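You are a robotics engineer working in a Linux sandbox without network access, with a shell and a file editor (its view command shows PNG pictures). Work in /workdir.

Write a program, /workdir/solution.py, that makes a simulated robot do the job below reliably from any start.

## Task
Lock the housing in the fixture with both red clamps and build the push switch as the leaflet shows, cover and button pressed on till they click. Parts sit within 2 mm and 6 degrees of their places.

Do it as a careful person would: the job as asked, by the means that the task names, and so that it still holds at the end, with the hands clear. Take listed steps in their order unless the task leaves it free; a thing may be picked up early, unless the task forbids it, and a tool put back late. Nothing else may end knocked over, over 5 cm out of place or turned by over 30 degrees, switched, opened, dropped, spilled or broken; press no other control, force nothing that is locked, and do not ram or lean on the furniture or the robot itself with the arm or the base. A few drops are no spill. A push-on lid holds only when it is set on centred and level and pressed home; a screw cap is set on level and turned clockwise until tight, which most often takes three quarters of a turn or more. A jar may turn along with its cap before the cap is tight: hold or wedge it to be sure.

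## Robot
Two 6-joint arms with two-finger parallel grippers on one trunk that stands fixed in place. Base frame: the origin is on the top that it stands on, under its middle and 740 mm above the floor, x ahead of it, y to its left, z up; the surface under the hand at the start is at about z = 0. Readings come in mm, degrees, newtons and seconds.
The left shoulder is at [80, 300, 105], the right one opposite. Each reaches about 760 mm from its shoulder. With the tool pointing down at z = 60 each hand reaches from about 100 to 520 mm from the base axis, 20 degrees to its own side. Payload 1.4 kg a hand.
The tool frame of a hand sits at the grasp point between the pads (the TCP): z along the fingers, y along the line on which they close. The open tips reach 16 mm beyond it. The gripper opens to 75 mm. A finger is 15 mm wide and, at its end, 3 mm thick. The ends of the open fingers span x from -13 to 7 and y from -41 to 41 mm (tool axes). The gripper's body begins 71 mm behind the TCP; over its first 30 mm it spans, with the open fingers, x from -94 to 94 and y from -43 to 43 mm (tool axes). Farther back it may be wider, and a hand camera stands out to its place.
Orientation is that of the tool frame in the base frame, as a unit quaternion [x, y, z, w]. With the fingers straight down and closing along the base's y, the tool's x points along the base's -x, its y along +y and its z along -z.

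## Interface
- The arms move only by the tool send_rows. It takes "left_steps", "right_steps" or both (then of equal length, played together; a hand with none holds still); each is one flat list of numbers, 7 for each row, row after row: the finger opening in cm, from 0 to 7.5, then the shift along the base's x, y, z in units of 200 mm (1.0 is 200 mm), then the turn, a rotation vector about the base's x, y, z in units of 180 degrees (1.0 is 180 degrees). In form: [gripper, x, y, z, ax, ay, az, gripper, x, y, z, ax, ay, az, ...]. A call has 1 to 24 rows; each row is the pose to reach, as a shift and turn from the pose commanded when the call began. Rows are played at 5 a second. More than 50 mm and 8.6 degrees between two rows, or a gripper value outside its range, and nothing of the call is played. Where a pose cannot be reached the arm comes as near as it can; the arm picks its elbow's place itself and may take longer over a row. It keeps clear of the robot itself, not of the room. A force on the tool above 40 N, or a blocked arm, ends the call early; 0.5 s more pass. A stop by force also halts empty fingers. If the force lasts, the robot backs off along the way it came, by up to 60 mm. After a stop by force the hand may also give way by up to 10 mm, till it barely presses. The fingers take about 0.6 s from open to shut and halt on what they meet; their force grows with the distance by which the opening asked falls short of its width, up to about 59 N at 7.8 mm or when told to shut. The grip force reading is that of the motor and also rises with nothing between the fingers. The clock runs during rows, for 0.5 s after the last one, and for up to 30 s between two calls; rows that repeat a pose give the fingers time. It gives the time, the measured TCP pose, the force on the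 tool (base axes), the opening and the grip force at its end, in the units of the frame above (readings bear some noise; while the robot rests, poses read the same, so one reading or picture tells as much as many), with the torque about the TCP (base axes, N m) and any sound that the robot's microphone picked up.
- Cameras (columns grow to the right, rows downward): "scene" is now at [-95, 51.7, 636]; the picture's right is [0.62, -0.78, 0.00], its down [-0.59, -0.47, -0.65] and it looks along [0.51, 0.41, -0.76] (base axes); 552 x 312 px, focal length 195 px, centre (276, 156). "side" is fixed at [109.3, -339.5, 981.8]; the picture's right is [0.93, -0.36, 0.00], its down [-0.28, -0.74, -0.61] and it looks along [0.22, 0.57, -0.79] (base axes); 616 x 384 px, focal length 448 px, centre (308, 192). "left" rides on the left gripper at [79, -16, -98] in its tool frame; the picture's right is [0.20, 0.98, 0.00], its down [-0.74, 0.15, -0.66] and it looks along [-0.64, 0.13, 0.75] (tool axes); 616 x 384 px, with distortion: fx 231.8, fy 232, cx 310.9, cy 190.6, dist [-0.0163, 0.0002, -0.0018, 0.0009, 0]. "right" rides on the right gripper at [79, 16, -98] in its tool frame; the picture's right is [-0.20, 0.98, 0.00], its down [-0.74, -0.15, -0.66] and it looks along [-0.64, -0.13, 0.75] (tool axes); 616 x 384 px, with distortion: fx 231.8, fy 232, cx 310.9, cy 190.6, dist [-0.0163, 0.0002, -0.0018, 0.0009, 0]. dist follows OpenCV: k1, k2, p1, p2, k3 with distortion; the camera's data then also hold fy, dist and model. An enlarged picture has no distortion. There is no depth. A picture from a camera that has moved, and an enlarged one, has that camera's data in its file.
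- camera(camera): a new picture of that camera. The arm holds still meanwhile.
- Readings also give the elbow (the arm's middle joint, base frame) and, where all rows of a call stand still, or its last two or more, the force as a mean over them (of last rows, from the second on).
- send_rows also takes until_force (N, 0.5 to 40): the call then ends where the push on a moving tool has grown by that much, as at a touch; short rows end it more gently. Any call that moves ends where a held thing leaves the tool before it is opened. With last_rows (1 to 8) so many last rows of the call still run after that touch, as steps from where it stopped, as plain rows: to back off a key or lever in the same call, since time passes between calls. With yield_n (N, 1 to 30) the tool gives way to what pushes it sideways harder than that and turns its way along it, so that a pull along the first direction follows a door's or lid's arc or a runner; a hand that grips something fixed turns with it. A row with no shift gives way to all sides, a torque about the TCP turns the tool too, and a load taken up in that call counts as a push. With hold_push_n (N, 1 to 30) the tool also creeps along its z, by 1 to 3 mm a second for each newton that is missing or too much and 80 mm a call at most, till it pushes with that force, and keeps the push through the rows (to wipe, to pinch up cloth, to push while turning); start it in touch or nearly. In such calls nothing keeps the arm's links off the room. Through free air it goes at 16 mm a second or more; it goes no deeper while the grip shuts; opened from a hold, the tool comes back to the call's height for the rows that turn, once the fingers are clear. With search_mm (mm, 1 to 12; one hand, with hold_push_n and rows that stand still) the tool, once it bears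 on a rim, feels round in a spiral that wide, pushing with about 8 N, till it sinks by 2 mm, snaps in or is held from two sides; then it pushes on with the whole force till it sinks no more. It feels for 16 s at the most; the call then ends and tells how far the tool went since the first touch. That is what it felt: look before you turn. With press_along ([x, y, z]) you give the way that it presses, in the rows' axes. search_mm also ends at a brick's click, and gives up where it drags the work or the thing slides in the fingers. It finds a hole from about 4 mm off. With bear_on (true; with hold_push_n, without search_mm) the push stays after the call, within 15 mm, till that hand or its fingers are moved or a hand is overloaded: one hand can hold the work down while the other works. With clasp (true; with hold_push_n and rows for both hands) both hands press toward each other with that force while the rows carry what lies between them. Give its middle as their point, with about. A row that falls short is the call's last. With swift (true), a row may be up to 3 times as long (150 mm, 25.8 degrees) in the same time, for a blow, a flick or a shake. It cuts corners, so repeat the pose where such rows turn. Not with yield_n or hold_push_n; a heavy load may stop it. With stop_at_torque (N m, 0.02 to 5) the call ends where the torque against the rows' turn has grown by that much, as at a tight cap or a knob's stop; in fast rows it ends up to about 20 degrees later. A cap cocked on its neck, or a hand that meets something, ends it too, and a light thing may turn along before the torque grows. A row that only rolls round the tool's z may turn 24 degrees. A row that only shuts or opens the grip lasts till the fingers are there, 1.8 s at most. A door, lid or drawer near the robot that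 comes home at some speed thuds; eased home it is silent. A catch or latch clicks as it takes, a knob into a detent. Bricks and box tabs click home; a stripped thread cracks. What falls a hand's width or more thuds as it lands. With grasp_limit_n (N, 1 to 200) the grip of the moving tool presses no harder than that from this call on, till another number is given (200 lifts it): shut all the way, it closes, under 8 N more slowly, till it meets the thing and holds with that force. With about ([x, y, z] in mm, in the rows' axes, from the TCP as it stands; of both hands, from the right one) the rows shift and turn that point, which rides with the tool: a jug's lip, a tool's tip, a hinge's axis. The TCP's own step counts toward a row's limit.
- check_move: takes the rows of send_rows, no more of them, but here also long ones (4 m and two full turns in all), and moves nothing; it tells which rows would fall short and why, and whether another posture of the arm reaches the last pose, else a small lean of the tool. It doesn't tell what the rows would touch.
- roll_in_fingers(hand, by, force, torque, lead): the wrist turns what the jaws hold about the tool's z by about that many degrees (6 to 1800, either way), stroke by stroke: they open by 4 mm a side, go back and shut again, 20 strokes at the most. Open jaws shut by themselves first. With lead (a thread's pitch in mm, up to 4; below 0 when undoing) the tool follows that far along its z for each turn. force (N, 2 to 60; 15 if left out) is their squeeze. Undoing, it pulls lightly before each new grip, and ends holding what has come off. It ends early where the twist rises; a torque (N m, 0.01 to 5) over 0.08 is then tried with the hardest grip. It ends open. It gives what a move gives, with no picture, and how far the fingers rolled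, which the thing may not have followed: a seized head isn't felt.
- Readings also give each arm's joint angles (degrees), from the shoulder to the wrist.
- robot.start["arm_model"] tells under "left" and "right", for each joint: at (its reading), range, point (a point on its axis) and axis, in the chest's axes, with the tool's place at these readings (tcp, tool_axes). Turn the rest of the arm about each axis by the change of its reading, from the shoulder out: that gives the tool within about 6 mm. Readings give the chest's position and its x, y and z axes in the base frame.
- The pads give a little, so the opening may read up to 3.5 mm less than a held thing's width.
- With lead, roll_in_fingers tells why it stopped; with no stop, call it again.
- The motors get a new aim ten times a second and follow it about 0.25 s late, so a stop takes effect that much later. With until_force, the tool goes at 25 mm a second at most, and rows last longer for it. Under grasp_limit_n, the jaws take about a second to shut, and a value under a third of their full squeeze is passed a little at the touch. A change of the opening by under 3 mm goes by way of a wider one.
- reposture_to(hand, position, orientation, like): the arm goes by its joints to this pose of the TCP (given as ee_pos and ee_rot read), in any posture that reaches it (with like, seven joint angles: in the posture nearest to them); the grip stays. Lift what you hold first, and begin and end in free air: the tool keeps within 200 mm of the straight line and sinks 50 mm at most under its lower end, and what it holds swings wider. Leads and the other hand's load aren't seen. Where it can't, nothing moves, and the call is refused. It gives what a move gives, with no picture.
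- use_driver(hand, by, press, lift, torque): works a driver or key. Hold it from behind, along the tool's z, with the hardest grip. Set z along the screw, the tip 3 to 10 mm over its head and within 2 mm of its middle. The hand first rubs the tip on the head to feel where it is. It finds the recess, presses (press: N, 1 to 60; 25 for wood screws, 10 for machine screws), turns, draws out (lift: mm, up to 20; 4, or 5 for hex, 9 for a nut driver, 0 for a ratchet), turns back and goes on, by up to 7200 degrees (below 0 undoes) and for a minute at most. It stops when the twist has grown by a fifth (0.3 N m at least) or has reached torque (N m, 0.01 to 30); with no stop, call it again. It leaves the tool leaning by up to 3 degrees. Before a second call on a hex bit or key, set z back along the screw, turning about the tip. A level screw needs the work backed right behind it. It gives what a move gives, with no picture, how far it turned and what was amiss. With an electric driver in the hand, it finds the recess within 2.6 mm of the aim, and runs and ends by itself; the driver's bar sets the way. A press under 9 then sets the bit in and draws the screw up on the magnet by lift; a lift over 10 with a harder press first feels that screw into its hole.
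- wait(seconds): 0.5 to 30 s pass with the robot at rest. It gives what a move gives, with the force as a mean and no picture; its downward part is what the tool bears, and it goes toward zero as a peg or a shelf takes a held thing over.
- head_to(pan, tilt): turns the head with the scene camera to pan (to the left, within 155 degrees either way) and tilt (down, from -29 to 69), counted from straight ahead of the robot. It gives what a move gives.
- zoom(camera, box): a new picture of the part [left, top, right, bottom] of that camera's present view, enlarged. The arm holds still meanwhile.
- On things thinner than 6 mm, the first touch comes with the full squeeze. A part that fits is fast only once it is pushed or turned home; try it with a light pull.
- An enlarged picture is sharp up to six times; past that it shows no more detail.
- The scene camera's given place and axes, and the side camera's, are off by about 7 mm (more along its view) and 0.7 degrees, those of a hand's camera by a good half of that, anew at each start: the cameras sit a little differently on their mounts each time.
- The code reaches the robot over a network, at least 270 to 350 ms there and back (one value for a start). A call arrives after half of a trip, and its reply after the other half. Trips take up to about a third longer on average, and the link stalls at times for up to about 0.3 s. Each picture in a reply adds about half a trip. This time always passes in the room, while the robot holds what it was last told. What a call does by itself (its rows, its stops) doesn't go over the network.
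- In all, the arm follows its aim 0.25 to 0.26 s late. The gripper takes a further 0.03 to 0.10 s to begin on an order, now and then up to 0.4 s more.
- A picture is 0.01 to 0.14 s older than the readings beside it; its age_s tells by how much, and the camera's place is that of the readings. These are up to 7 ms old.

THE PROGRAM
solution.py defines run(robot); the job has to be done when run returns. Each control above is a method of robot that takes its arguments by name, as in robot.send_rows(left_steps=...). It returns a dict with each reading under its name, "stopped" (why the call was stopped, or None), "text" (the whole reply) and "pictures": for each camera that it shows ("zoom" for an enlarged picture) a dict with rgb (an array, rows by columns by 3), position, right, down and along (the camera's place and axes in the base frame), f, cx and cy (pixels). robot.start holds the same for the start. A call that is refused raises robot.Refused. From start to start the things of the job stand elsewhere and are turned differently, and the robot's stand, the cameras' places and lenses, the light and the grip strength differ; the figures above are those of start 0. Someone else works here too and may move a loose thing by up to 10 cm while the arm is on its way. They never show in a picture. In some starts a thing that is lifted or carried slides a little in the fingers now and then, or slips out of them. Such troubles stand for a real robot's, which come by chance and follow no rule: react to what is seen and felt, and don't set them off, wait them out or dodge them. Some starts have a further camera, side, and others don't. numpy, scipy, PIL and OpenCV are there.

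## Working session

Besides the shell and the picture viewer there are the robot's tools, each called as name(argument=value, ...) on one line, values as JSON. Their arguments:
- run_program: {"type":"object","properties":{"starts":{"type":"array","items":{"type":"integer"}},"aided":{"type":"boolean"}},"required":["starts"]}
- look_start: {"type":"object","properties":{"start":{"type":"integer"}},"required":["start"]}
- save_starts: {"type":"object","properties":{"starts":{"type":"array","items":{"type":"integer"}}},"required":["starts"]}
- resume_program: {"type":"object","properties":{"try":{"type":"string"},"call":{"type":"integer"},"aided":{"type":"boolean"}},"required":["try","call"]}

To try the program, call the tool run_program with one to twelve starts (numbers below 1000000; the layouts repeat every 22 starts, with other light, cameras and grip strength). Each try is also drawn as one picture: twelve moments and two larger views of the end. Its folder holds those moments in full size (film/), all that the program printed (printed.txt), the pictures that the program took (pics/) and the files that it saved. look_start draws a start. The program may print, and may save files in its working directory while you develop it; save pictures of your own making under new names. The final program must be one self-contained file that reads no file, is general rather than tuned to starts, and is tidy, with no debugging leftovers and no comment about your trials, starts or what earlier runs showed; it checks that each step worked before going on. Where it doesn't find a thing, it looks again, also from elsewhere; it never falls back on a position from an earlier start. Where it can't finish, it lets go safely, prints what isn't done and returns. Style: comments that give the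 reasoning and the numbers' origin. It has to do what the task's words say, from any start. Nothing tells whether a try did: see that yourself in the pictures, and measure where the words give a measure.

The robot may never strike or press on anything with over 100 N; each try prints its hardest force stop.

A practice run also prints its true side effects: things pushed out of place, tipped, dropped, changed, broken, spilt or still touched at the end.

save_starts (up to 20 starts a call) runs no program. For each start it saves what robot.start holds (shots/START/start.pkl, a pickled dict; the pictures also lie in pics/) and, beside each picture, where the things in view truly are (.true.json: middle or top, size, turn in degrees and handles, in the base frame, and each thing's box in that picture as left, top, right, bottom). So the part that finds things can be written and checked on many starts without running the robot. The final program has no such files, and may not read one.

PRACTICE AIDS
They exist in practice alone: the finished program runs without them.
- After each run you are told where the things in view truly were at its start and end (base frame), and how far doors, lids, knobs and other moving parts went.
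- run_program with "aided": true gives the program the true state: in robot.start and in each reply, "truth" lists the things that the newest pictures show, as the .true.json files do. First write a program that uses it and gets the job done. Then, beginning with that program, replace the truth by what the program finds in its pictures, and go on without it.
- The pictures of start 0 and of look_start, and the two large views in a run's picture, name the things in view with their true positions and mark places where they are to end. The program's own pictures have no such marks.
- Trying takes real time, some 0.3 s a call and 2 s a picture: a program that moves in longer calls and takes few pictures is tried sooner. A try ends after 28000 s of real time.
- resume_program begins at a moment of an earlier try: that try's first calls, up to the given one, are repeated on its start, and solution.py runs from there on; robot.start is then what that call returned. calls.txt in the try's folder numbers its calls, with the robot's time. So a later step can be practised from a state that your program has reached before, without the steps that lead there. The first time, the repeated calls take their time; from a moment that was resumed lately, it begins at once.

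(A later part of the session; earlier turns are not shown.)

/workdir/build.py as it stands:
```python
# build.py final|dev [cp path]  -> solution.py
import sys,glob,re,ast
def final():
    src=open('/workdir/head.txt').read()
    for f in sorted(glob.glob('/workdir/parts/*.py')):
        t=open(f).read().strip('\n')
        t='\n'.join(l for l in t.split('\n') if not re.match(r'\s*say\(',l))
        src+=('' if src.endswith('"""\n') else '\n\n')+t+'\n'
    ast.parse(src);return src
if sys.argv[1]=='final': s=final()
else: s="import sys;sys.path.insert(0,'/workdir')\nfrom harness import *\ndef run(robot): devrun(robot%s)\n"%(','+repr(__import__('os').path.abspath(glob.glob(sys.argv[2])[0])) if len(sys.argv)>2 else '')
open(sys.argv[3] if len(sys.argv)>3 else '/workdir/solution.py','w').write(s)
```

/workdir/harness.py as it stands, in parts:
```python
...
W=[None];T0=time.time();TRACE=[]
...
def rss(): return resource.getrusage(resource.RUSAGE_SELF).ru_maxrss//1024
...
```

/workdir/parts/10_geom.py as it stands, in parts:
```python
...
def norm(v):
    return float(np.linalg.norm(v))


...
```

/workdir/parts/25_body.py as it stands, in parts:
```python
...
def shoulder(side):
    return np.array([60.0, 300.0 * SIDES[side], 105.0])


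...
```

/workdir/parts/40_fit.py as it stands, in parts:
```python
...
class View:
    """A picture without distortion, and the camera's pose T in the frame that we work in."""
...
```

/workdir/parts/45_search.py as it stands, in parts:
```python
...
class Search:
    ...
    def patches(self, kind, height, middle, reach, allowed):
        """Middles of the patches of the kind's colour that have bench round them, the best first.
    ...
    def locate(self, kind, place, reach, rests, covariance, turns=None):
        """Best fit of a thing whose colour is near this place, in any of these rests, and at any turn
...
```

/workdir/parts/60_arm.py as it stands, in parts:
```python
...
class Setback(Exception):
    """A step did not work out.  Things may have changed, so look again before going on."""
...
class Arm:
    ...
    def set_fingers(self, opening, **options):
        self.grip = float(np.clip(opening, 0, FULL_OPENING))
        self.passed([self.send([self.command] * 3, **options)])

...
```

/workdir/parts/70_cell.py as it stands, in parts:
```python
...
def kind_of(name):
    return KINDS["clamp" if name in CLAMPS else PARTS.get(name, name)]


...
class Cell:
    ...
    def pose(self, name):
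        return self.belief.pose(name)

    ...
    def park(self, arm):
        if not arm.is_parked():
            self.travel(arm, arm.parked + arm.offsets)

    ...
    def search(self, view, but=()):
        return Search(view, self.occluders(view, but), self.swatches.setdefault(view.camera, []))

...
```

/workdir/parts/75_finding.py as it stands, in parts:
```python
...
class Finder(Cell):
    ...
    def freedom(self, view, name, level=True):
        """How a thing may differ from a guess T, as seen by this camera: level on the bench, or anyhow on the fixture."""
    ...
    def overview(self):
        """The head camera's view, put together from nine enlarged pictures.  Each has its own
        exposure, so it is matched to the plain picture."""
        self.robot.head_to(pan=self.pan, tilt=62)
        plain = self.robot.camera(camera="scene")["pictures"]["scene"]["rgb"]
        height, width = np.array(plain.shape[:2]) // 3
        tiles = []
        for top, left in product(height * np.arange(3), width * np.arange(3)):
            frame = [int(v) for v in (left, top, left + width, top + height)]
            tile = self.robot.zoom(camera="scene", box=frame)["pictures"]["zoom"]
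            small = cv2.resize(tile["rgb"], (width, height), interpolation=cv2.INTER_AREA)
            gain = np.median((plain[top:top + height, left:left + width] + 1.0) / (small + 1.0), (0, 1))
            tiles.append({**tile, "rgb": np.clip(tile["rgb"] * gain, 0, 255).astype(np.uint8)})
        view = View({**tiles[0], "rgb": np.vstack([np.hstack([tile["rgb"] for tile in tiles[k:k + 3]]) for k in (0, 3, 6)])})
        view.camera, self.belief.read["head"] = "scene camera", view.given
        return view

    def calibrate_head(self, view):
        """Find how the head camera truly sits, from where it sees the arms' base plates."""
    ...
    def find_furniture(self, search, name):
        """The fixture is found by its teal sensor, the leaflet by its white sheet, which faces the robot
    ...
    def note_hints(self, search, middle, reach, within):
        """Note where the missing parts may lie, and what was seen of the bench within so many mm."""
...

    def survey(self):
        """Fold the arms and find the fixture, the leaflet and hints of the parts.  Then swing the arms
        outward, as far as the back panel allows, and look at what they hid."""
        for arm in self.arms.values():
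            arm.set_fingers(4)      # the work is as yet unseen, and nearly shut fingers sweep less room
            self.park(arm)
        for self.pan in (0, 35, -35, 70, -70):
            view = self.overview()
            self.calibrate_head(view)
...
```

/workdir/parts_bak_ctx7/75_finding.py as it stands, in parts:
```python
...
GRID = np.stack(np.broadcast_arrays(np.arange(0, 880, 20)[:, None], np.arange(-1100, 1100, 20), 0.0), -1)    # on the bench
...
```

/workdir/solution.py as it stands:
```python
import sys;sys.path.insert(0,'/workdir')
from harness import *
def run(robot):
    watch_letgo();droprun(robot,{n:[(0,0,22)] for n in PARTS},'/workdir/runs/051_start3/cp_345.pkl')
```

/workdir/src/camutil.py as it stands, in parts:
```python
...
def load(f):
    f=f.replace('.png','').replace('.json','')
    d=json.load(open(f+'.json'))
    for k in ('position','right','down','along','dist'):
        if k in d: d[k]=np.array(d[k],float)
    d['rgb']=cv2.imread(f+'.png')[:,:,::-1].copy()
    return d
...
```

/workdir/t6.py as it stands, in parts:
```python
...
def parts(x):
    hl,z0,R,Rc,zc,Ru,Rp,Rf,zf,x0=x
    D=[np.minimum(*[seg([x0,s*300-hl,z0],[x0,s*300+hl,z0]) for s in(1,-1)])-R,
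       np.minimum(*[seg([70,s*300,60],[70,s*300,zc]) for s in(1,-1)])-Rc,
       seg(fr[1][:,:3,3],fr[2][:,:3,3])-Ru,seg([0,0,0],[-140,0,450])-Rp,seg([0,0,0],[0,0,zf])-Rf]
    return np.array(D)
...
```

```bash
cd /workdir && cat parts/40_fit.py; sed -n 1,157p parts/20_shape.py
```

```text
# ======================================================================================
# Fitting shapes to pictures
# ======================================================================================

def sample_image(image, uv):
    """Bilinear look-up at an array of pixel positions of any shape."""
    flat = np.asarray(uv, np.float32).reshape(-1, 2)
    padded = np.resize(flat, ((len(flat) // 1024 + 1) * 1024, 2)).reshape(-1, 1024, 2)
    values = cv2.remap(image, padded, None, cv2.INTER_LINEAR, borderMode=cv2.BORDER_REPLICATE)
    return values.reshape(padded.shape[0] * 1024, -1)[:len(flat)].reshape(uv.shape[:-1] + image.shape[2:])


class View:
    """A picture without distortion, and the camera's pose T in the frame that we work in."""

    def __init__(self, picture):
        self.f, self.centre = float(picture["f"]), np.array([picture["cx"], picture["cy"]], float)
        rgb = np.ascontiguousarray(picture["rgb"][..., :3])
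        if "dist" in picture:
            (cx, cy), fy = self.centre, picture["fy"]
            rgb = cv2.undistort(rgb, np.array([[self.f, 0, cx], [0, fy, cy], [0, 0, 1]]),
                                np.array(picture["dist"], float), None,
                                np.array([[self.f, 0, cx], [0, self.f, cy], [0, 0, 1]]))
        self.centre -= 0.5          # the given centre counts from the first pixel's corner
        self.rgb = rgb
        self.smooth = cv2.GaussianBlur(rgb.astype(np.float32), (0, 0), 0.7)
        self.size = np.array(rgb.shape[1::-1])
        axes = np.array([picture["right"], picture["down"], picture["along"]], float).T
        self.given = pose(Rotation.from_matrix(axes).as_matrix(), picture["position"])
        self.T = self.given

    @property
    def eye(self):
        return self.T[:3, 3]

    def pixels(self, in_camera):
        return self.centre + self.f * in_camera[..., :2] / np.maximum(in_camera[..., 2:], 1.0)

    def project(self, points):
        return self.pixels(apply(inv(self.T), points))

    def inside(self, uv, border=2):
        return ((uv > border) & (uv < self.size - 1 - border)).all(-1)

    def on_plane(self, uv, z):
        """Where the rays through these pixels meet the level plane at height z."""
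        xy = (np.asarray(uv, float) - self.centre) / self.f
        ray = np.concatenate([xy, np.ones_like(xy[..., :1])], -1) @ self.T[:3, :3].T
        return self.eye + ray * ((z - self.eye[2]) / np.minimum(ray[..., 2:], -1e-3))

    def edges_of(self, shape, T, seen):
        """For the chosen samples of a shape at T: pixel, unit normal in the picture, the normal
        shift per twist of the shape, and the length that each stands for, in pixels."""
        M = inv(self.T) @ T
        s = shape.samples[seen]
        P, D = apply(M, s[:, :3]), s[:, 3:6] @ M[:3, :3].T
        z = np.maximum(P[:, 2:], 1.0)
        tangent = self.f * (D[:, :2] - P[:, :2] / z * D[:, 2:]) / z
        normal = unit(tangent[:, ::-1] * [-1, 1])
        gradient = (self.f / z * np.c_[normal, -(normal * P[:, :2] / z).sum(1)]) @ M[:3, :3]
        jacobian = np.c_[gradient, np.radians(np.cross(s[:, :3], gradient))]
        return self.pixels(P), normal, jacobian, np.linalg.norm(tangent, axis=1) * s[:, 14]

    def nearest_edges(self, uv, normal, scale):
        """Search along each normal.  Gives the mean offset of the picture's edges there, weighted by
        their contrast and by a bell of the given width, and how sure (0 to 1) that there is one."""
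        reach = int(np.ceil(3 * scale)) + 2
        t = np.arange(-reach - 1, reach + 2, dtype=float)
        line = uv[:, None] + t[:, None] * normal[:, None]
        aside = 1.2 * normal[:, None, ::-1] * [1, -1]
        profile = sum(sample_image(self.smooth, line + k * aside) for k in (-1, 0, 1)) / 3
        slope = np.linalg.norm(profile[:, 2:] - profile[:, :-2], axis=2)
        left, mid, right = slope[:, :-2], slope[:, 1:-1], slope[:, 2:]
        where = t[2:-2] + np.clip(0.5 * (right - left) / np.maximum(2 * mid - left - right, 1e-6), -0.5, 0.5)
        contrast = np.maximum(mid - 3, 0) / (profile[:, 2:-2].mean(2) + 40)     # 3 grey levels are grain
        peak = (mid >= left) & (mid > right) & (mid > 0.4 * ndimage.maximum_filter1d(mid, 9))   # no halos
        strength = peak * contrast ** 2 / (contrast ** 2 + 0.07 ** 2)
        weight = strength * np.exp(-0.5 * (where / scale) ** 2)
        total = weight.sum(1)
        return (weight * where).sum(1) / (total + 1e-9), np.minimum(total, 1.0)


class Fit:
    """A fitted pose T, the information that the pictures alone gave on it, the share of the
    shape's visible edges that were found (support) and their length in pixels.  The merit is the
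    support, less a little for the surprise: the squared sigmas that it lies from the expected pose."""

    def __init__(self, T, information, pull, support, length, surprise):
        self.T, self.information, self.pull = T, information, pull
        self.support, self.length, self.merit = support, length, support - 0.003 * surprise


def merit_of(fit):
    return fit.merit


def seen_samples(view, shape, T, others):
    return shape.visible(view.eye, T, others) & view.inside(view.project(apply(T, shape.samples[:, :3])), 3)


def fit_shape(views, shape, expected, covariance, others=(), start=None, capture=1.5):
    """Move the shape until its edges lie on those of the pictures.  It is drawn toward the expected
    pose by the covariance (of a twist in its own frame); the search narrows from capture (mm)
    to under a pixel."""
    T = expected if start is None else start
    prior = np.linalg.inv(covariance)
    for stage in (0, 0, 0.15, 0.3, 0.45, 0.6, 0.7, 0.8, 0.9, 1, 1, 1, 1):
        information, pull, found, length = np.zeros((6, 6)), np.zeros(6), 0.0, 1e-9
        for view in views:
            seen = seen_samples(view, shape, T, others)
            if seen.sum() < 3:
                continue
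            wide = np.clip(capture * view.f / norm(view.eye - T[:3, 3]), 1.0, 14.0)
            scale = wide ** (1 - stage) * 0.8 ** stage
            uv, normal, J, span = view.edges_of(shape, T, seen)
            offset, sure = view.nearest_edges(uv, normal, scale)
            # Errors along an edge are alike, so 25 pixels of it count as one measurement.
            w = sure * span / 25 / (0.5 * scale) ** 2
            information += J.T @ (J * w[:, None])
            pull += J.T @ (w * offset)
            found, length = found + sure @ span, length + span.sum()
        step = np.linalg.solve(information + prior, pull - prior @ to_twist(inv(expected) @ T))
        T = T @ from_twist(step)
    offset = to_twist(inv(expected) @ T)
    return Fit(T, information, pull - information @ step, found / length, length, offset @ prior @ offset)


# ======================================================================================
# Wire-frame shapes
# ======================================================================================

def box(width, depth, corner=0.01, key=None):
    """Outline of a box with cut corners, as its distance from the middle every 45 degrees.
    The larger key cut lies at the corner (-x, -y)."""
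    a, b = width / 2, depth / 2
    slant = (a + b - corner) / np.sqrt(2)
    keyed = slant if key is None else (a + b - key) / np.sqrt(2)
    return np.array([a, slant, b, slant, a, keyed, b, slant])


def disc(radius, sides=24):
    return np.full(sides, float(radius))


class Solid:
    """A convex body, given by its corners and its bounding planes."""

    def __init__(self, corners, planes):
        self.corners, self.planes = corners, planes
        self.middle = (corners.min(0) + corners.max(0)) / 2
        self.radius = np.linalg.norm(corners - self.middle, axis=1).max()

    def moved(self, T):
        normals = self.planes[:, :3] @ T[:3, :3].T
        return Solid(apply(T, self.corners), np.c_[normals, self.planes[:, 3] + normals @ T[:3, 3]])

    def grown(self, margin):
        return Solid(self.corners, self.planes + (0, 0, 0, margin))

    def distance(self, points):
        """Never more than the true distance, so it errs on the safe side."""
        return (points @ self.planes[:, :3].T - self.planes[:, 3]).max(-1)

    def hides(self, points, eye):
        """Which of the points lie behind or inside the body, seen from the eye."""
        start = points @ self.planes[:, :3].T - self.planes[:, 3]
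        rate = (self.planes[:, :3] @ eye - self.planes[:, 3]) - start
        t = -start / np.where(np.abs(rate) < 1e-9, 1e-9, rate)
        enter = np.where(rate < 0, t, 0).max(1)
        leave = np.where(rate >= 0, t, 1).min(1)
        return np.maximum(enter, 0) < np.minimum(leave, 1)


def hidden(points, eye, solids):
    """Which of the points are hidden by any of the bodies.  Only rays that pass near one are traced."""
    result = np.zeros(len(points), bool)
    if len(solids) and len(points):
        toward = np.array([solid.middle for solid in solids]) - eye
        tangent = np.square(toward).sum(1) - np.square([solid.radius for solid in solids])
        near = toward @ unit(points - eye).T > np.where(tangent > 0, np.sqrt(np.abs(tangent)), -np.inf)[:, None]
        for k in np.flatnonzero(near.any(1)):
            result[near[k]] |= solids[k].hides(points[near[k]], eye)
    return result


def hull(points):
    points = np.array(points, float)
    planes = np.unique(np.round(ConvexHull(points).equations, 6), axis=0)
    return Solid(points, planes * [1, 1, 1, -1])


def block(xs, ys, zs):
    return hull([(x, y, z) for x in xs for y in ys for z in zs])


class Shape:
    """The edges of a thing as sample points, each with its direction and the normals of the two
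    faces that meet there, plus the convex bodies that can hide them."""

    def __init__(self, step):
        self.step = step
        self.samples = np.zeros((0, 15))
        self.solids = []

    def edge(self, a, b, normal_a, normal_b, outline_only=False, sunk=0.0):
        length = norm(b - a)
        if length < 0.15:
            return
        n = int(np.ceil(length / self.step))
        t = (np.arange(n)[:, None] + 0.5) / n
        rest = np.array([*(b - a) / length, *normal_a, *normal_b, outline_only, sunk, length / n])
        self.samples = np.vstack([self.samples, np.hstack([a + t * (b - a), np.tile(rest, (n, 1))])])

    def sweep(self, outline, profile, at, sunk=0.0):
        """Sweep a profile of (height, inset) points round an outline.  The profile runs so that
        the material lies to its inner side: up an outer wall, inward over a top, down a pocket."""
        angles = np.radians(360 * np.arange(len(outline)) / len(outline))
        out = np.c_[np.cos(angles), np.sin(angles), 0 * angles]
        side = np.c_[-np.sin(angles), np.cos(angles), 0 * angles]
        rings = []
        for z, inset in profile:
            d = outline - inset
            along = (np.roll(d, -1) - d * np.cos(angles[1])) / np.sin(angles[1])
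            rings.append(apply(at, out * d[:, None] + side * along[:, None] + [0, 0, z]))
        normals = [unit(out * (z1 - z0) + [0, 0, i1 - i0]) @ at[:3, :3].T
                   for (z0, i0), (z1, i1) in zip(profile, profile[1:])]
        for j in range(1, len(profile) - 1):
            # A bevel is lit much like the top beside it, so their common edge shows only as an outline.
            slopes = sorted(n[0] @ at[:3, 2] for n in normals[j - 1:j + 1])
            faint = 0.5 < slopes[0] < 0.9
            for k in range(len(outline)):
                a, b = rings[j][k - 1], rings[j][k]
                if (b - a) @ at[:3, :3] @ side[k] > 0:
                    self.edge(a, b, normals[j - 1][k], normals[j][k], faint, sunk)
                if profile[j + 1][0] - profile[j][0] > 3:
                    self.edge(b, rings[j + 1][k], normals[j][k], normals[j][(k + 1) % len(outline)],
                              outline_only=len(outline) > 8)
        return rings

    def body(self, outline, bottom, top, bevel=0.0, foot=0.0, at=np.eye(4)):
        """An upright prism; bevel and foot are the 45 degree cuts round its top and bottom."""
        profile = [(bottom, foot + 1), (bottom, foot)] + [(bottom + foot, 0)] * bool(foot)
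        profile += [(top - bevel, 0)] * bool(bevel) + [(top, bevel), (top, bevel + 1)]
        self.solids.append(hull(np.concatenate(self.sweep(outline, profile, at)[1:-1])))

    def mark(self, outline, at):
        """An outline on a flat face: a screw, an inlay or the rim of a hole."""
        self.sweep(outline, [(0, -1), (0, 0), (0, 1)], at)

    def pocket(self, outline, lead_in, at):
        """The rim of a pocket with a 45 degree lead-in."""
        self.sweep(outline, [(0, -lead_in - 1), (0, -lead_in), (-lead_in, 0), (-lead_in - 1, 0)], at, sunk=4.0)

    def slab(self, corners, thickness):
        """A flat convex piece, given by the corners of its face, anticlockwise as seen from outside."""
        corners = np.array(corners, float)
        normal = unit(np.cross(corners[1] - corners[0], corners[2] - corners[1]))
        for a, b in zip(corners, np.roll(corners, -1, 0)):
            side = unit(np.cross(b - a, normal))
            self.edge(a, b, side, normal)
            self.edge(a - thickness * normal, b - thickness * normal, side, -normal, outline_only=True)
        self.solids.append(hull(np.r_[corners, corners - thickness * normal]))

    def visible(self, eye, T=np.eye(4), others=()):
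        """Mask of the samples seen from the eye, with the shape at T among other bodies."""
        s, own_eye = self.samples, apply(inv(T), eye)
        ray = unit(own_eye - s[:, :3])
        facing_a, facing_b = (ray * s[:, 6:9]).sum(1), (ray * s[:, 9:12]).sum(1)
        seen = np.where(s[:, 12] > 0, facing_a * facing_b < 0, np.maximum(facing_a, facing_b) > 0.03)
        lifted = s[:, :3] + ray * (0.6 + s[:, 13:14])
        seen[seen] = ~hidden(lifted[seen], own_eye, self.solids)
        seen[seen] = ~hidden(apply(T, lifted[seen]), eye, others)
        return seen

    def thinned(self, count):
        shape = Shape(self.step)
        shape.samples, shape.solids = self.samples[::1 + len(self.samples) // count], self.solids
        return shape

    @property
    def corners(self):
        return np.concatenate([solid.corners for solid in self.solids])
```

```bash
cd /workdir && cat parts/70_cell.py; grep -h RSS runs/05[01]_*/trace.txt; grep -h "END clock" runs/05[01]_*/trace.txt
```

```text
# ======================================================================================
# The work cell: what stands where, and how to move and look among it
# ======================================================================================

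PARTS = {"housing": "housing", "contact unit": "contact unit", "orange terminal": "orange terminal",
         "green terminal": "green terminal", "first cord grip": "cord grip", "second cord grip": "cord grip",
         "lamp": "lamp", "cover": "cover", "button": "button"}
CLAMPS = {"left clamp": -1, "right clamp": 1}
FIT_FLOOR = spread(0.15, 0.15, 0.15, 0.15, 0.15, 0.15)      # the shapes are not more exact than this
LEAST_EDGES = 60                                            # pixels; a thing that shows less counts as hidden
TRAVEL_ROOM, TALLEST_PART = 15.0, 40.0

# A seat lies in the frame of its base.  On the way down the part's foot passes the gates, where it
# first has to be in line with something.  The depth is how far down the fingers may take hold; at an
# opening of span both fingertips fit on its top, to press it.
Seat = namedtuple("Seat", "base x y z gates depth span snaps", defaults=[False])
SEATS = {
    "housing": Seat("fixture", 0, 0, NEST_FLOOR, (NEST_TOP,), 8.5, 34),
    "contact unit": Seat("housing", 0, -7, 7, (HOUSING_TOP,), 9, 15),
    "orange terminal": Seat("housing", -34, -7, 7, (HOUSING_TOP,), 9, 0),
    "green terminal": Seat("housing", 34, -7, 7, (HOUSING_TOP,), 9, 0),
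    "first cord grip": Seat("housing", -34, 17, 7, (HOUSING_TOP,), 8, 0),
    "second cord grip": Seat("housing", 34, 17, 7, (HOUSING_TOP,), 8, 0),
    "lamp": Seat("housing", 0, 17, 7, (HOUSING_TOP,), 12, 0),
    "cover": Seat("housing", 0, 0, 17, (28, HOUSING_TOP), 13, 40, snaps=True),
    "button": Seat("housing", 0, -7, 39.5, (46,), 10, 0, snaps=True),
}


def kind_of(name):
    return KINDS["clamp" if name in CLAMPS else PARTS.get(name, name)]


def fit_floor(view, name, T):
    """The error of a fit that no number of edges removes.  Most of it lies along the line of sight:
    distance shows only in a thing's size, and blur moves a whole outline by up to half a pixel."""
    sight = apply(inv(T), view.eye)
    error = np.r_[sight, 0, 0, 0] * (0.05 + 0.5 * norm(sight) / view.f) / kind_of(name).radius
    return FIT_FLOOR * (100 if name == "leaflet" else 1) + np.outer(error, error)


def gaps(points, radii, solids):
    """For each set of balls, its least distance (at most 30 mm) from the bodies."""
    room, low, high = np.full(len(points), 30.0), points.min(1) - 80, points.max(1) + 80
    for solid in solids:
        near = ((solid.corners.max(0) > low) & (solid.corners.min(0) < high)).all(1)
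        if near.any():
            room[near] = np.minimum(room[near], (solid.distance(points[near]) - radii).min(1))
    return room


class Cell:
    def __init__(self, robot):
        self.robot, self.belief = robot, Belief()
        self.arms = {side: Arm(robot, side, self.belief) for side in SIDES}
        self.known, self.swatches = set(), {}
        self.random = np.random.default_rng(1)

    def pose(self, name):
        return self.belief.pose(name)

    def seat(self, name, turn=0.0, z=None):
        seat = SEATS[name]
        return self.pose(seat.base) @ upright(seat.x, seat.y, turn, seat.z if z is None else z)

    # ---- What stands in the way ---------------------------------------------------------

    def solids(self, but=()):
        """All bodies that are known, except the named things and arms, as they hide things."""
        solids = list(STAND)
        for name in sorted(self.known - set(but)):
            T = self.pose(name)
            solids += [solid.moved(T) for solid in kind_of(name).shape.solids]
        for side, arm in self.arms.items():
            if side not in but:
                solids += arm_solids(side, arm.joints, arm.opening, arm.mount)
        return solids

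    def obstacles(self, arm, but=None):
        """What an arm has to keep clear of.  The other arm will be parked by then; it gets 25 mm more
        room, since the errors of both add up."""
        other = self.arms[OTHER[arm.side]]
        parked = arm_solids(other.side, other.parked, FULL_OPENING, other.mount)
        return self.solids((*SIDES, arm.held, but)) + [solid.grown(25) for solid in parked]

    def wall(self):
        """The bench ends in a panel behind the leaflet.  Gives its normal and its distance."""
        if not {"fixture", "leaflet"} <= self.known:
            return np.array([1.0, 0, 0]), 1e4
        normal = self.pose("fixture")[:3, 1]
        return normal, (apply(self.pose("leaflet"), KINDS["leaflet"].corners) @ normal).max()

    def clearance(self, arm, joints, opening, solids, load=None, floor=0.0, daring=0.0):
        """Least distance (mm, at most 30) of the arm from anything, for each set of joint angles.
        The load is given as points in the tool frame; the robot's guards count less by the daring."""
        balls = hand_balls(opening, arm.mount)
        if load is not None:
            balls = np.r_[balls, np.c_[load, np.zeros(len(load))]]
        frames = link_frames(arm.side, joints)
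        points = np.concatenate([carried(frames[-1], balls), carried(frames[2], FOREARM_BALLS)], 1)
        radii, (normal, distance) = np.r_[balls[:, 3], FOREARM_BALLS[:, 3]], self.wall()
        room = (np.minimum(points[..., 2] - floor, distance - points @ normal) - radii).min(1)
        return np.min([room, gaps(points, radii, solids), arm.guard(joints, opening) + daring], 0)

    def load_points(self, name, T):
        """Points that stand for a thing at the pose T in the tool."""
        return apply(T, np.r_[kind_of(name).corners[::2], kind_of(name).sketch.samples[::4, :3]])

    def route(self, arm, goal):
        """The shortest free way to these joint angles through a few sampled postures, or None."""
        arm.get_in_step()
        solids = self.obstacles(arm)
        load = self.load_points(arm.held, self.belief.value[arm.held]) if arm.held else None
        ends = np.array([arm.joints, goal])

        def room(joints):
            """Room from the known bodies, from a layer that holds any unknown part, and from the robot's guards."""
            opening = max(arm.opening, arm.grip)
            return np.c_[self.clearance(arm, joints, opening, solids, load, daring=100),
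                         self.clearance(arm, joints, opening, [], load, TALLEST_PART, daring=100), arm.guard(joints, opening)]

        # The ends may lie close to things; more room is asked the farther the arm is from them.
        at_ends, weights = room(ends), np.array([7, 7, 6, 4, 4, 2.0])      # mm that the hand moves per degree

        def free(joints):
            away = np.linalg.norm((joints[:, None] - ends) * weights, axis=2)[..., None]
            asked = np.minimum(at_ends, 0.8 * at_ends) - 0.5 + 0.1 * away
            return (room(joints) >= np.minimum(TRAVEL_ROOM, asked.min(1))).all(1)

        def between(a, b):
            return np.linspace(a, b, 2 + int(norm((b - a) * weights) / 12))

        tools = tool_frame(arm.side, ends)
        raised = joints_at(arm.side, np.concatenate([shift(z=z) @ tools for z in (40, 90, 150)] + [tools @ shift(z=-60)]))
        nodes = np.r_[ends, raised, [(end[0], *FOLDED[1:5], end[5]) for end in ends]]
        nodes = nodes[(np.arange(len(nodes)) < 2) | (arm.room(nodes) > 0)]
        checked = {}
        for extra in (0, 40, 160):
            shares = self.random.dirichlet(np.full(len(nodes), 2 / len(nodes)), extra)
            mix = shares @ nodes + self.random.normal(0, 18, (extra, 6))
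            mix = mix[arm.room(mix) > 0]
            nodes = np.r_[nodes, mix[free(mix)]] if len(mix) else nodes
            cost = np.linalg.norm((nodes[:, None] - nodes) * weights, axis=2) + 30
            for edge in (edge for edge, passable in checked.items() if not passable):
                cost[edge] = cost[edge[::-1]] = 0
            for _ in range(150):
                before = csgraph.dijkstra(cost, indices=1, return_predecessors=True)[1]
                route = [0]
                while route[-1] not in (1, -9999):
                    route.append(before[route[-1]])
                if route[-1] != 1:
                    break
                for edge in zip(route, route[1:]):
                    if edge not in checked:
                        checked[edge] = free(between(*nodes[list(edge)])).all()
                    if not checked[edge]:
                        cost[edge] = cost[edge[::-1]] = 0
                        break
                else:
                    return nodes[route[1:]]
        return None

    def take(self, arm, route):
        """Follow a route.  If something unknown is in the way, go back to where that leg began."""
        way = np.r_[[arm.joints], route]
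        try:
            arm.follow(route)
        except Blocked:
            legs = np.linspace(way[:-1], way[1:], 30)
            arm.follow([way[np.linalg.norm(legs - arm.joints, axis=2).min(0).argmin()]], touching=True)
            raise

    def travel(self, arm, goal):
        route = self.route(arm, goal)
        if route is None:
            raise Setback(f"no free way for the {arm.side} arm")
        self.take(arm, route)
        arm.get_in_step()

    def park(self, arm):
        if not arm.is_parked():
            self.travel(arm, arm.parked + arm.offsets)

    # ---- Looking ------------------------------------------------------------------------

    def occluders(self, view, but=()):
        """What can hide things in this view.  Of its own arm a hand camera sees only the fingers."""
        for arm in self.arms.values():
            if view.camera == arm.camera:
                hand = finger_solids(arm.opening) + [block((-98, 8), (-70, 70), (-90, -52))]
                return self.solids((*but, arm.side)) + [solid.moved(arm.T) for solid in hand]
        return self.solids(but)

    def search(self, view, but=()):
        return Search(view, self.occluders(view, but), self.swatches.setdefault(view.camera, []))

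    def calibrate_camera(self, arm):
        """Find how the hand camera truly sits, from where it sees the fingertips."""
        arm.set_fingers(30)
        view = arm.picture(apply(arm.T, lattice((-30, 12), (-35, 35), (-15, 22))))
        doubt = self.belief.doubt(arm.camera, arm.tool)
        starts = [arm.T @ shift(x, y) for x in (-5, 0, 5) for y in (-5, 0, 5)]
        fit = max((fit_shape([view], finger_shape(arm.opening), arm.T, doubt, start=T, capture=2.5) for T in starts),
                  key=merit_of)
        if fit.support > 0.6:
            self.belief.observe(arm.camera, arm.tool, fit.T, fit.information, fit.pull, FIT_FLOOR)
        return fit.support > 0.6

    def fit(self, view, name, expected=None):
        """Fit a thing near where it is expected, starting from several sides if that is in doubt."""
        kind, view.T = kind_of(name), self.pose(view.camera)
        expected = self.pose(name) if expected is None else expected
        doubt, others = self.belief.doubt(view.camera, name) + FIT_FLOOR, self.occluders(view, [name])
        scale = np.r_[1, 1, 1, [np.radians(kind.radius)] * 3]
        variances, axes = np.linalg.eigh(doubt * scale * scale[:, None])
        sigmas = np.sqrt(variances[::-1][:3])
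        starts = [expected] + [expected @ from_twist(k * sigma * axis / scale)
                               for sigma, axis in zip(sigmas, axes.T[::-1]) if sigma > 0.7 for k in (-1.5, 1.5)]
        if sigmas[0] > 2.5:
            search, turn = self.search(view, [name]), min(20, np.sqrt(doubt[5, 5])) * (kind.period > 0)
            trials = [search.slide(kind, expected @ upright(0, 0, k * turn), min(3.5 * sigmas[0], 60)) for k in (-2, -1, 0, 1, 2)]
            starts = [expected] + [T for _, T in sorted(trials, key=lambda trial: -trial[0])[:3]]
        capture = np.clip(sigmas[0], 1.0, kind.grain)
        best = max((fit_shape([view], kind.shape, expected, doubt, others, start, capture) for start in starts), key=merit_of)
        # Like edges lie side by side, and a poor fit may have caught on the wrong ones.
        # So it is started afresh from round about.
        for k, error in enumerate(self.random.multivariate_normal(np.zeros(6), doubt, 24, method="eigh")):
            if best.merit < 0.55 and best.length > LEAST_EDGES and sigmas[0] > 0.7:
                start = best.T @ from_twist(error) if k % 2 else expected @ from_twist(1.5 * error)
                best = max(best, fit_shape([view], kind.shape, expected, doubt, others, start, kind.grain), key=merit_of)
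        return best

    def measure(self, view, name):
        """Fit a thing and, if it is there, take that in."""
        fit = self.fit(view, name)
        there = fit.merit > (0.45 if name == "fixture" else 0.35) and fit.length > LEAST_EDGES
        if there:
            self.belief.observe(view.camera, name, fit.T, fit.information, fit.pull, fit_floor(view, name, fit.T))
        return there

    def picture(self, arm, *names):
        """A view that takes in the named things, with room for the doubt about them."""
        points = []
        for name in names:
            margin = 4 + 3 * np.sqrt(np.linalg.eigvalsh(self.belief.doubt(arm.camera, name)[:3, :3])[-1])
            corners = apply(self.pose(name), kind_of(name).corners)
            points += [corners + margin * offset for offset in np.r_[np.eye(3), -np.eye(3)]]
        return arm.picture(np.concatenate(points))

    def look(self, arm, *names):
        """Take a picture and measure the things.  Gives whether each was where it was expected."""
        view = self.picture(arm, *names)
        return [self.measure(view, name) for name in names]

    def viewpoints(self, arm, target, distance, but=()):
        """Postures from which the hand camera sees a point, the best first.  It is then 22 degrees off
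        the tool's axis, which is in the picture and clear of the fingers."""
        offset = target[:2] - shoulder(arm.side)[:2]
        heading, ray = np.degrees(np.arctan2(offset[1], offset[0])), rot_y(-22)[:, 2]
        poses, costs = [], []
        for roll, pitch, farther in product(range(-90, 91, 30), range(-80, 41, 15), (1, 1.25, 1.6, 2.1)):
            R = rot_z(heading) @ rot_y(pitch) @ rot_z(roll) @ DOWN
            poses.append(pose(R, target - R @ (arm.mount[:3, 3] + ray * distance * farther)))
            costs.append(3 * farther + np.square((np.degrees(np.arccos(-(R @ ray)[2])) - 22) / 20))
        poses = np.array(poses)
        joints = arm.solve(poses)
        normal, panel = self.wall()         # unknown things hang on it
        costs = np.array(costs) + np.linalg.norm(joints - arm.joints, axis=1) / 100 + 5 * (poses[:, :3, 3] @ normal > panel - 150)
        solids, blockers = self.obstacles(arm), self.solids((*SIDES, arm.held, *but))
        load = self.load_points(arm.held, self.belief.value[arm.held]) if arm.held else None
        usable = np.flatnonzero(arm.room(joints) > 2)
        usable = usable[self.clearance(arm, joints[usable], arm.opening, solids, load, 20) > TRAVEL_ROOM + 2]
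        patch = target + lattice((-12, 12), (-12, 12), [0])
        for k in usable:
            costs[k] += 8 * hidden(patch, apply(poses[k], arm.mount[:3, 3]), blockers).mean()
        return joints[usable[np.argsort(costs[usable])]]
[ 29] RSS 532
[ 18] RSS 366
[277] END clock 1475.5
[372] END clock 1661.5
[545] END clock 2117.6
[383] END clock 1712.1
[366] END clock 1681.7
[459] END clock 1908.5
[479] END clock 2030.7
[567] END clock 1135.1 rss 532
[454] END clock 1016.7 rss 366
```

```bash
cd /workdir && ls runs/011_start0/log.pkl runs/012_start*/log.pkl 2>&1 | head -3; cat > h10.py <<'EOF'
from lib import *
import harness,tracemalloc
class Dummy: n=0
harness.W[0]=Dummy();harness.TRACE.append(open('/dev/null','w'))
print('import rss',harness.rss())
job=pickle.load(open('runs/051_start0/cp_057.pkl','rb'))
import glob
tiles=[cv2.imread(f)[:,:,::-1] for f in sorted(glob.glob('runs/051_start0/pics/*_zoom.png'))[:9]]
d=json.load(open(sorted(glob.glob('runs/051_start0/pics/*_zoom.json'))[0]));print(d,tiles[0].shape)
rgb=np.vstack([np.hstack(tiles[k:k+3]) for k in (0,3,6)])
job.known={'fixture','leaflet'}
tracemalloc.start()
def mark(w): print(w,[x>>20 for x in tracemalloc.get_traced_memory()],harness.rss());tracemalloc.reset_peak()
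view=View({**d,'rgb':rgb});view.camera='scene camera';view.T=job.pose(view.camera);mark('view')
s=job.search(view);mark('search')
for name in PARTS:
    kind=kind_of(name);P=s.patches(kind,10,job.pose('fixture')[:3,3],560,job.in_range);mark('patches '+name)
    for p in P[:5]: s.locate(kind,p,.45*kind.radius,[np.eye(4)],job.freedom(view,name))
    mark('locate');print(len(s.fields))
EOF
python3 h10.py
```

```text
runs/011_start0/log.pkl
runs/012_start11/log.pkl
runs/012_start12/log.pkl
import rss 88
{'position': [-91.8, 0.2, 619.1], 'right': [0.0024, -1.0, 0.0], 'down': [-0.8827, -0.0021, -0.4699], 'along': [0.4699, 0.0011, -0.8827], 'f': 585.6, 'cx': 828.0, 'cy': 468.0, 'age_s': 0.047} (312, 552, 3)
view [17, 35] 140
search [41, 108] 231
patches housing [48, 79] 231
locate [72, 161] 291
2
patches contact unit [81, 113] 291
locate [92, 180] 315
3
patches orange terminal [101, 133] 315
locate [98, 101] 315
3
patches green terminal [107, 138] 315
locate [104, 107] 315
3
patches first cord grip [115, 162] 316
locate [124, 212] 346
4
patches second cord grip [129, 177] 346
locate [124, 129] 346
4
patches lamp [135, 169] 346
locate [130, 135] 346
4
patches cover [137, 168] 346
locate [131, 137] 346
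4
patches button [140, 172] 346
locate [139, 140] 346
4
```

```bash
cd /workdir && cat > /tmp/e.py <<'EOF'
s=open('/workdir/parts/75_finding.py').read()
a=s.index("    def survey(self):"); z=s.index("        for arm in self.arms.values():\n            postures = FOLDED")
new='''    def find_work(self):
        """Turn the head until it has seen the fixture and the leaflet, and note hints of the parts."""
        for self.pan in (0, 35, -35, 70, -70):
            view = self.overview()
            self.calibrate_head(view)
            search = self.search(view)
            for name in ("fixture", "leaflet"):
                if name not in self.known and (name == "fixture" or "fixture" in self.known):
                    self.find_furniture(search, name)
            if "leaflet" in self.known:
                break
        else:
            raise Setback("the fixture or the leaflet is not to be seen")
        middle = self.pose("fixture")[:3, 3]
        self.order.sort(key=lambda side: norm(middle - shoulder(side)))
        self.unseen = 1 / (1 + (np.linalg.norm(GRID - middle, axis=2) / 550) ** 6)
        self.note_hints(search, middle, 560, 1300)

    def survey(self):
        """Fold the arms and find the work.  Then swing them outward, as far as the back panel allows,
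        and look at what they hid."""
        for arm in self.arms.values():
            arm.set_fingers(4)      # the work is as yet unseen, and nearly shut fingers sweep less room
            self.park(arm)
        self.find_work()
'''
open('/workdir/parts/75_finding.py','w').write(s[:a]+new+s[z:])
EOF
python3 /tmp/e.py; python3 build.py final; python3 -c "import solution"; awk 'length>130' solution.py; wc solution.py; python3 -m pyflakes solution.py 2>&1 | head; python3 build.py dev; rm -f KEEP; df -h /workdir | tail -1
```

```text
  2586  17207 138842 solution.py
python3.13: No module named pyflakes
/dev/vda        252G  9.6G   72G  12% /
```

run_program(starts=[128,116,121,124,130])

```text
start 128: the program ran to its end; ended at 800 s after 401 calls; force stops 0; side effects: none; picture: runs/053_start128/film.png
truly, at the start (base frame, mm): long switch housing middle [97.0, 98.0, 11.0], turned 58.0 degrees; orange mains terminal middle [197.0, -207.0, 13.0], turned 85.0 degrees; green load terminal middle [525.0, -251.0, 13.0], turned 175.0 degrees; contact unit middle [127.0, -131.0, 20.0], turned 63.0 degrees; cord grip middle [369.0, -42.0, 12.0], turned 34.0 degrees; cord grip middle [733.0, -338.0, 12.0], turned 58.0 degrees; pilot lamp middle [155.0, 186.0, 16.0], turned 5.0 degrees; switch cover middle [767.0, -407.0, 10.0], turned -141.0 degrees; button cap middle [301.0, -515.0, 8.0], turned 90.0 degrees; right swing clamp middle [413.0, -242.0, 83.0], turned to 0.0 degrees (shut 90.0, open 0.0); left swing clamp middle [296.0, -124.0, 83.0], turned to 0.0 degrees (shut 90.0, open 0.0); leaflet middle [601.0, -60.0, 133.0], turned -44.0 degrees
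truly, at the end (base frame, mm): long switch housing middle [357.0, -180.0, 73.0], turned -45.0 degrees; orange mains terminal middle [328.0, -161.0, 82.0], turned -45.0 degrees; contact unit middle [352.0, -185.0, 89.0], turned -45.0 degrees; cord grip middle [392.0, -192.0, 81.0], turned -45.0 degrees; cord grip middle [345.0, -144.0, 81.0], turned 135.0 degrees; pilot lamp middle [369.0, -168.0, 85.0], turned -33.0 degrees; switch cover middle [357.0, -180.0, 89.0], turned -45.0 degrees; button cap middle [352.0, -185.0, 109.0], turned 143.0 degrees; right swing clamp middle [413.0, -236.0, 83.0], turned to 90.0 degrees (shut 90.0, open 0.0); left swing clamp middle [301.0, -124.0, 83.0], turned to 90.0 degrees (shut 90.0, open 0.0)
truly, parts that move: right swing clamp turns from 90 (shut) to 0 (open) degrees: 0 at the start, 0 to 90 on the way, 90 at the end; left swing clamp turns from 90 (shut) to 0 (open) degrees: 0 at the start, 0 to 90 on the way, 90 at the end
the switch is built and clamped

start 116: the program ran to its end; ended at 834 s after 438 calls; force stops 0; side effects: none; picture: runs/053_start116/film.png
truly, at the start (base frame, mm): long switch housing middle [463.0, 559.0, 11.0], turned 77.0 degrees; green load terminal middle [332.0, -269.0, 13.0], turned 56.0 degrees; contact unit middle [361.0, 154.0, 20.0], turned 23.0 degrees; cord grip middle [388.0, 64.0, 12.0], turned -169.0 degrees; cord grip middle [241.0, -143.0, 12.0], turned 179.0 degrees; pilot lamp middle [75.0, 499.0, 16.0], turned 103.0 degrees; switch cover middle [147.0, 79.0, 10.0], turned 34.0 degrees; button cap middle [303.0, -61.0, 8.0], turned -13.0 degrees; left swing clamp middle [271.0, 253.0, 83.0], turned to 0.0 degrees (shut 90.0, open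 0.0); right swing clamp middle [271.0, 87.0, 83.0], turned to 0.0 degrees (shut 90.0, open 0.0); leaflet middle [589.0, 111.0, 133.0], turned -81.0 degrees
truly, at the end (base frame, mm): long switch housing middle [275.0, 170.0, 73.0], turned -90.0 degrees; green load terminal middle [268.0, 137.0, 82.0], turned -90.0 degrees; contact unit middle [268.0, 170.0, 89.0], turned -90.0 degrees; cord grip middle [292.0, 205.0, 81.0], turned -90.0 degrees; cord grip middle [292.0, 137.0, 81.0], turned -90.0 degrees; pilot lamp middle [292.0, 170.0, 85.0], turned 19.0 degrees; switch cover middle [275.0, 170.0, 89.0], turned -90.0 degrees; button cap middle [268.0, 170.0, 109.0], turned 23.0 degrees; left swing clamp middle [275.0, 249.0, 83.0], turned to 90.0 degrees (shut 90.0, open 0.0); right swing clamp middle [275.0, 91.0, 83.0], turned to 90.0 degrees (shut 90.0, open 0.0)
truly, parts that move: left swing clamp turns from 90 (shut) to 0 (open) degrees: 0 at the start, 0 to 90 on the way, 90 at the end; right swing clamp turns from 90 (shut) to 0 (open) degrees: 0 at the start, 0 to 90 on the way, 90 at the end
setback: the left arm would come too near to the robot's body
setback: the left arm would come too near to the robot's body
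setback: the left arm would come too near to the robot's body
setback: the left arm would come too near to the robot's body
setback: the left arm would come too near to the robot's body
setback: the left arm reports: stopped in row 7 (left hand): the held thing left the tool; the commanded pose is now the measured one
setback: the left arm reports: stopped in row 16 (left hand): the held thing left the tool; the commanded pose is now the measured one
the switch is built and clamped

start 121: the program ran to its end; ended at 798 s after 431 calls; force stops 0; side effects: none; picture: runs/053_start121/film.png
truly, at the start (base frame, mm): long switch housing middle [567.0, 532.0, 11.0], turned -137.0 degrees; orange mains terminal middle [670.0, 538.0, 13.0], turned -19.0 degrees; green load terminal middle [281.0, 218.0, 13.0], turned -111.0 degrees; contact unit middle [569.0, 361.0, 20.0], turned 8.0 degrees; cord grip middle [275.0, 340.0, 12.0], turned -107.0 degrees; cord grip middle [210.0, 87.0, 12.0], turned 98.0 degrees; pilot lamp middle [338.0, 385.0, 16.0], turned -138.0 degrees; switch cover middle [139.0, 25.0, 10.0], turned 88.0 degrees; button cap middle [234.0, -116.0, 8.0], turned -90.0 degrees; leaflet middle [519.0, -23.0, 133.0], turned -150.0 degrees; right swing clamp middle [324.0, 152.0, 83.0], turned to 0.0 degrees (shut 90.0, open 0.0); left swing clamp middle [442.0, 270.0, 83.0], turned to 0.0 degrees (shut 90.0, open 0.0)
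truly, at the end (base frame, mm): long switch housing middle [385.0, 209.0, 73.0], turned -135.0 degrees; orange mains terminal middle [404.0, 238.0, 82.0], turned -136.0 degrees; green load terminal middle [356.0, 190.0, 82.0], turned -135.0 degrees; contact unit middle [380.0, 214.0, 89.0], turned -135.0 degrees; cord grip middle [373.0, 173.0, 81.0], turned -135.0 degrees; cord grip middle [421.0, 221.0, 81.0], turned 45.0 degrees; pilot lamp middle [397.0, 197.0, 85.0], turned 172.0 degrees; switch cover middle [385.0, 209.0, 89.0], turned -135.0 degrees; button cap middle [380.0, 214.0, 109.0], turned -9.0 degrees; right swing clamp middle [329.0, 152.0, 83.0], turned to 90.0 degrees (shut 90.0, open 0.0); left swing clamp middle [442.0, 265.0, 83.0], turned to 90.0 degrees (shut 90.0, open 0.0); leaflet middle [519.0, -23.0, 133.0], turned -150.0 degrees
truly, parts that move: right swing clamp turns from 90 (shut) to 0 (open) degrees: 0 at the start, 0 to 90 on the way, 90 at the end; left swing clamp turns from 90 (shut) to 0 (open) degrees: 0 at the start, 0 to 90 on the way, 90 at the end
setback: no free way for the left arm
the switch is built and clamped

start 124: the program ran to its end; ended at 818 s after 434 calls; force stops 0; side effects: none; picture: runs/053_start124/film.png
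truly, at the start (base frame, mm): long switch housing middle [416.0, 438.0, 11.0], turned -153.0 degrees; orange mains terminal middle [637.0, 511.0, 13.0], turned 58.0 degrees; green load terminal middle [441.0, 149.0, 13.0], turned -67.0 degrees; contact unit middle [601.0, 269.0, 20.0], turned 71.0 degrees; cord grip middle [141.0, -142.0, 12.0], turned 63.0 degrees; cord grip middle [360.0, 14.0, 12.0], turned -130.0 degrees; switch cover middle [199.0, 29.0, 10.0], turned -91.0 degrees; button cap middle [216.0, -167.0, 8.0], turned -176.0 degrees; left swing clamp middle [442.0, 270.0, 83.0], turned to 0.0 degrees (shut 90.0, open 0.0); right swing clamp middle [324.0, 152.0, 83.0], turned to 0.0 degrees (shut 90.0, open 0.0); leaflet middle [593.0, -5.0, 133.0], turned -145.0 degrees
truly, at the end (base frame, mm): long switch housing middle [386.0, 209.0, 73.0], turned -135.0 degrees; orange mains terminal middle [405.0, 238.0, 82.0], turned -135.0 degrees; green load terminal middle [357.0, 190.0, 82.0], turned -135.0 degrees; contact unit middle [381.0, 214.0, 89.0], turned -135.0 degrees; cord grip middle [422.0, 221.0, 81.0], turned 45.0 degrees; cord grip middle [374.0, 173.0, 81.0], turned -135.0 degrees; pilot lamp middle [398.0, 197.0, 85.0], turned -127.0 degrees; switch cover middle [386.0, 209.0, 89.0], turned -135.0 degrees; button cap middle [381.0, 214.0, 109.0], turned -128.0 degrees; left swing clamp middle [442.0, 265.0, 83.0], turned to 90.0 degrees (shut 90.0, open 0.0); right swing clamp middle [329.0, 152.0, 83.0], turned to 89.9 degrees (shut 90.0, open 0.0)
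truly, parts that move: left swing clamp turns from 90 (shut) to 0 (open) degrees: 0 at the start, 0 to 90 on the way, 90 at the end; right swing clamp turns from 90 (shut) to 0 (open) degrees: 0 at the start, 0 to 90 on the way, 89.9 at the end
setback: the lamp is not where it was
the switch is built and clamped

start 130: the program ran to its end; ended at 1127 s after 554 calls; force stops 0; side effects: none; picture: runs/053_start130/film.png
truly, at the start (base frame, mm): long switch housing middle [781.0, 487.0, 11.0], turned -98.0 degrees; orange mains terminal middle [630.0, 487.0, 13.0], turned -120.0 degrees; green load terminal middle [293.0, 262.0, 13.0], turned -3.0 degrees; contact unit middle [589.0, 591.0, 20.0], turned 27.0 degrees; cord grip middle [299.0, 5.0, 12.0], turned -170.0 degrees; pilot lamp middle [377.0, 416.0, 16.0], turned 137.0 degrees; switch cover middle [155.0, 74.0, 10.0], turned -130.0 degrees; button cap middle [212.0, -80.0, 8.0], turned -138.0 degrees; left swing clamp middle [442.0, 270.0, 83.0], turned to 0.0 degrees (shut 90.0, open 0.0); right swing clamp middle [324.0, 152.0, 83.0], turned to 0.0 degrees (shut 90.0, open 0.0); leaflet middle [574.0, -31.0, 133.0], turned -140.0 degrees
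truly, at the end (base frame, mm): long switch housing middle [386.0, 209.0, 73.0], turned -135.0 degrees; orange mains terminal middle [405.0, 237.0, 82.0], turned -135.0 degrees; green load terminal middle [357.0, 189.0, 82.0], turned -135.0 degrees; contact unit middle [381.0, 213.0, 89.0], turned -135.0 degrees; pilot lamp middle [398.0, 196.0, 85.0], turned 82.0 degrees; switch cover middle [386.0, 209.0, 89.0], turned -135.0 degrees; button cap middle [381.0, 213.0, 109.0], turned -84.0 degrees; left swing clamp middle [442.0, 265.0, 83.0], turned to 90.0 degrees (shut 90.0, open 0.0); right swing clamp middle [329.0, 152.0, 83.0], turned to 90.0 degrees (shut 90.0, open 0.0)
truly, parts that move: left swing clamp turns from 90 (shut) to 0 (open) degrees: 0 at the start, 0 to 90 on the way, 90 at the end; right swing clamp turns from 90 (shut) to 0 (open) degrees: 0 at the start, 0 to 90 on the way, 90 at the end
setback: the contact unit is not to be found
setback: the contact unit is not to be found
the switch is built and clamped
```

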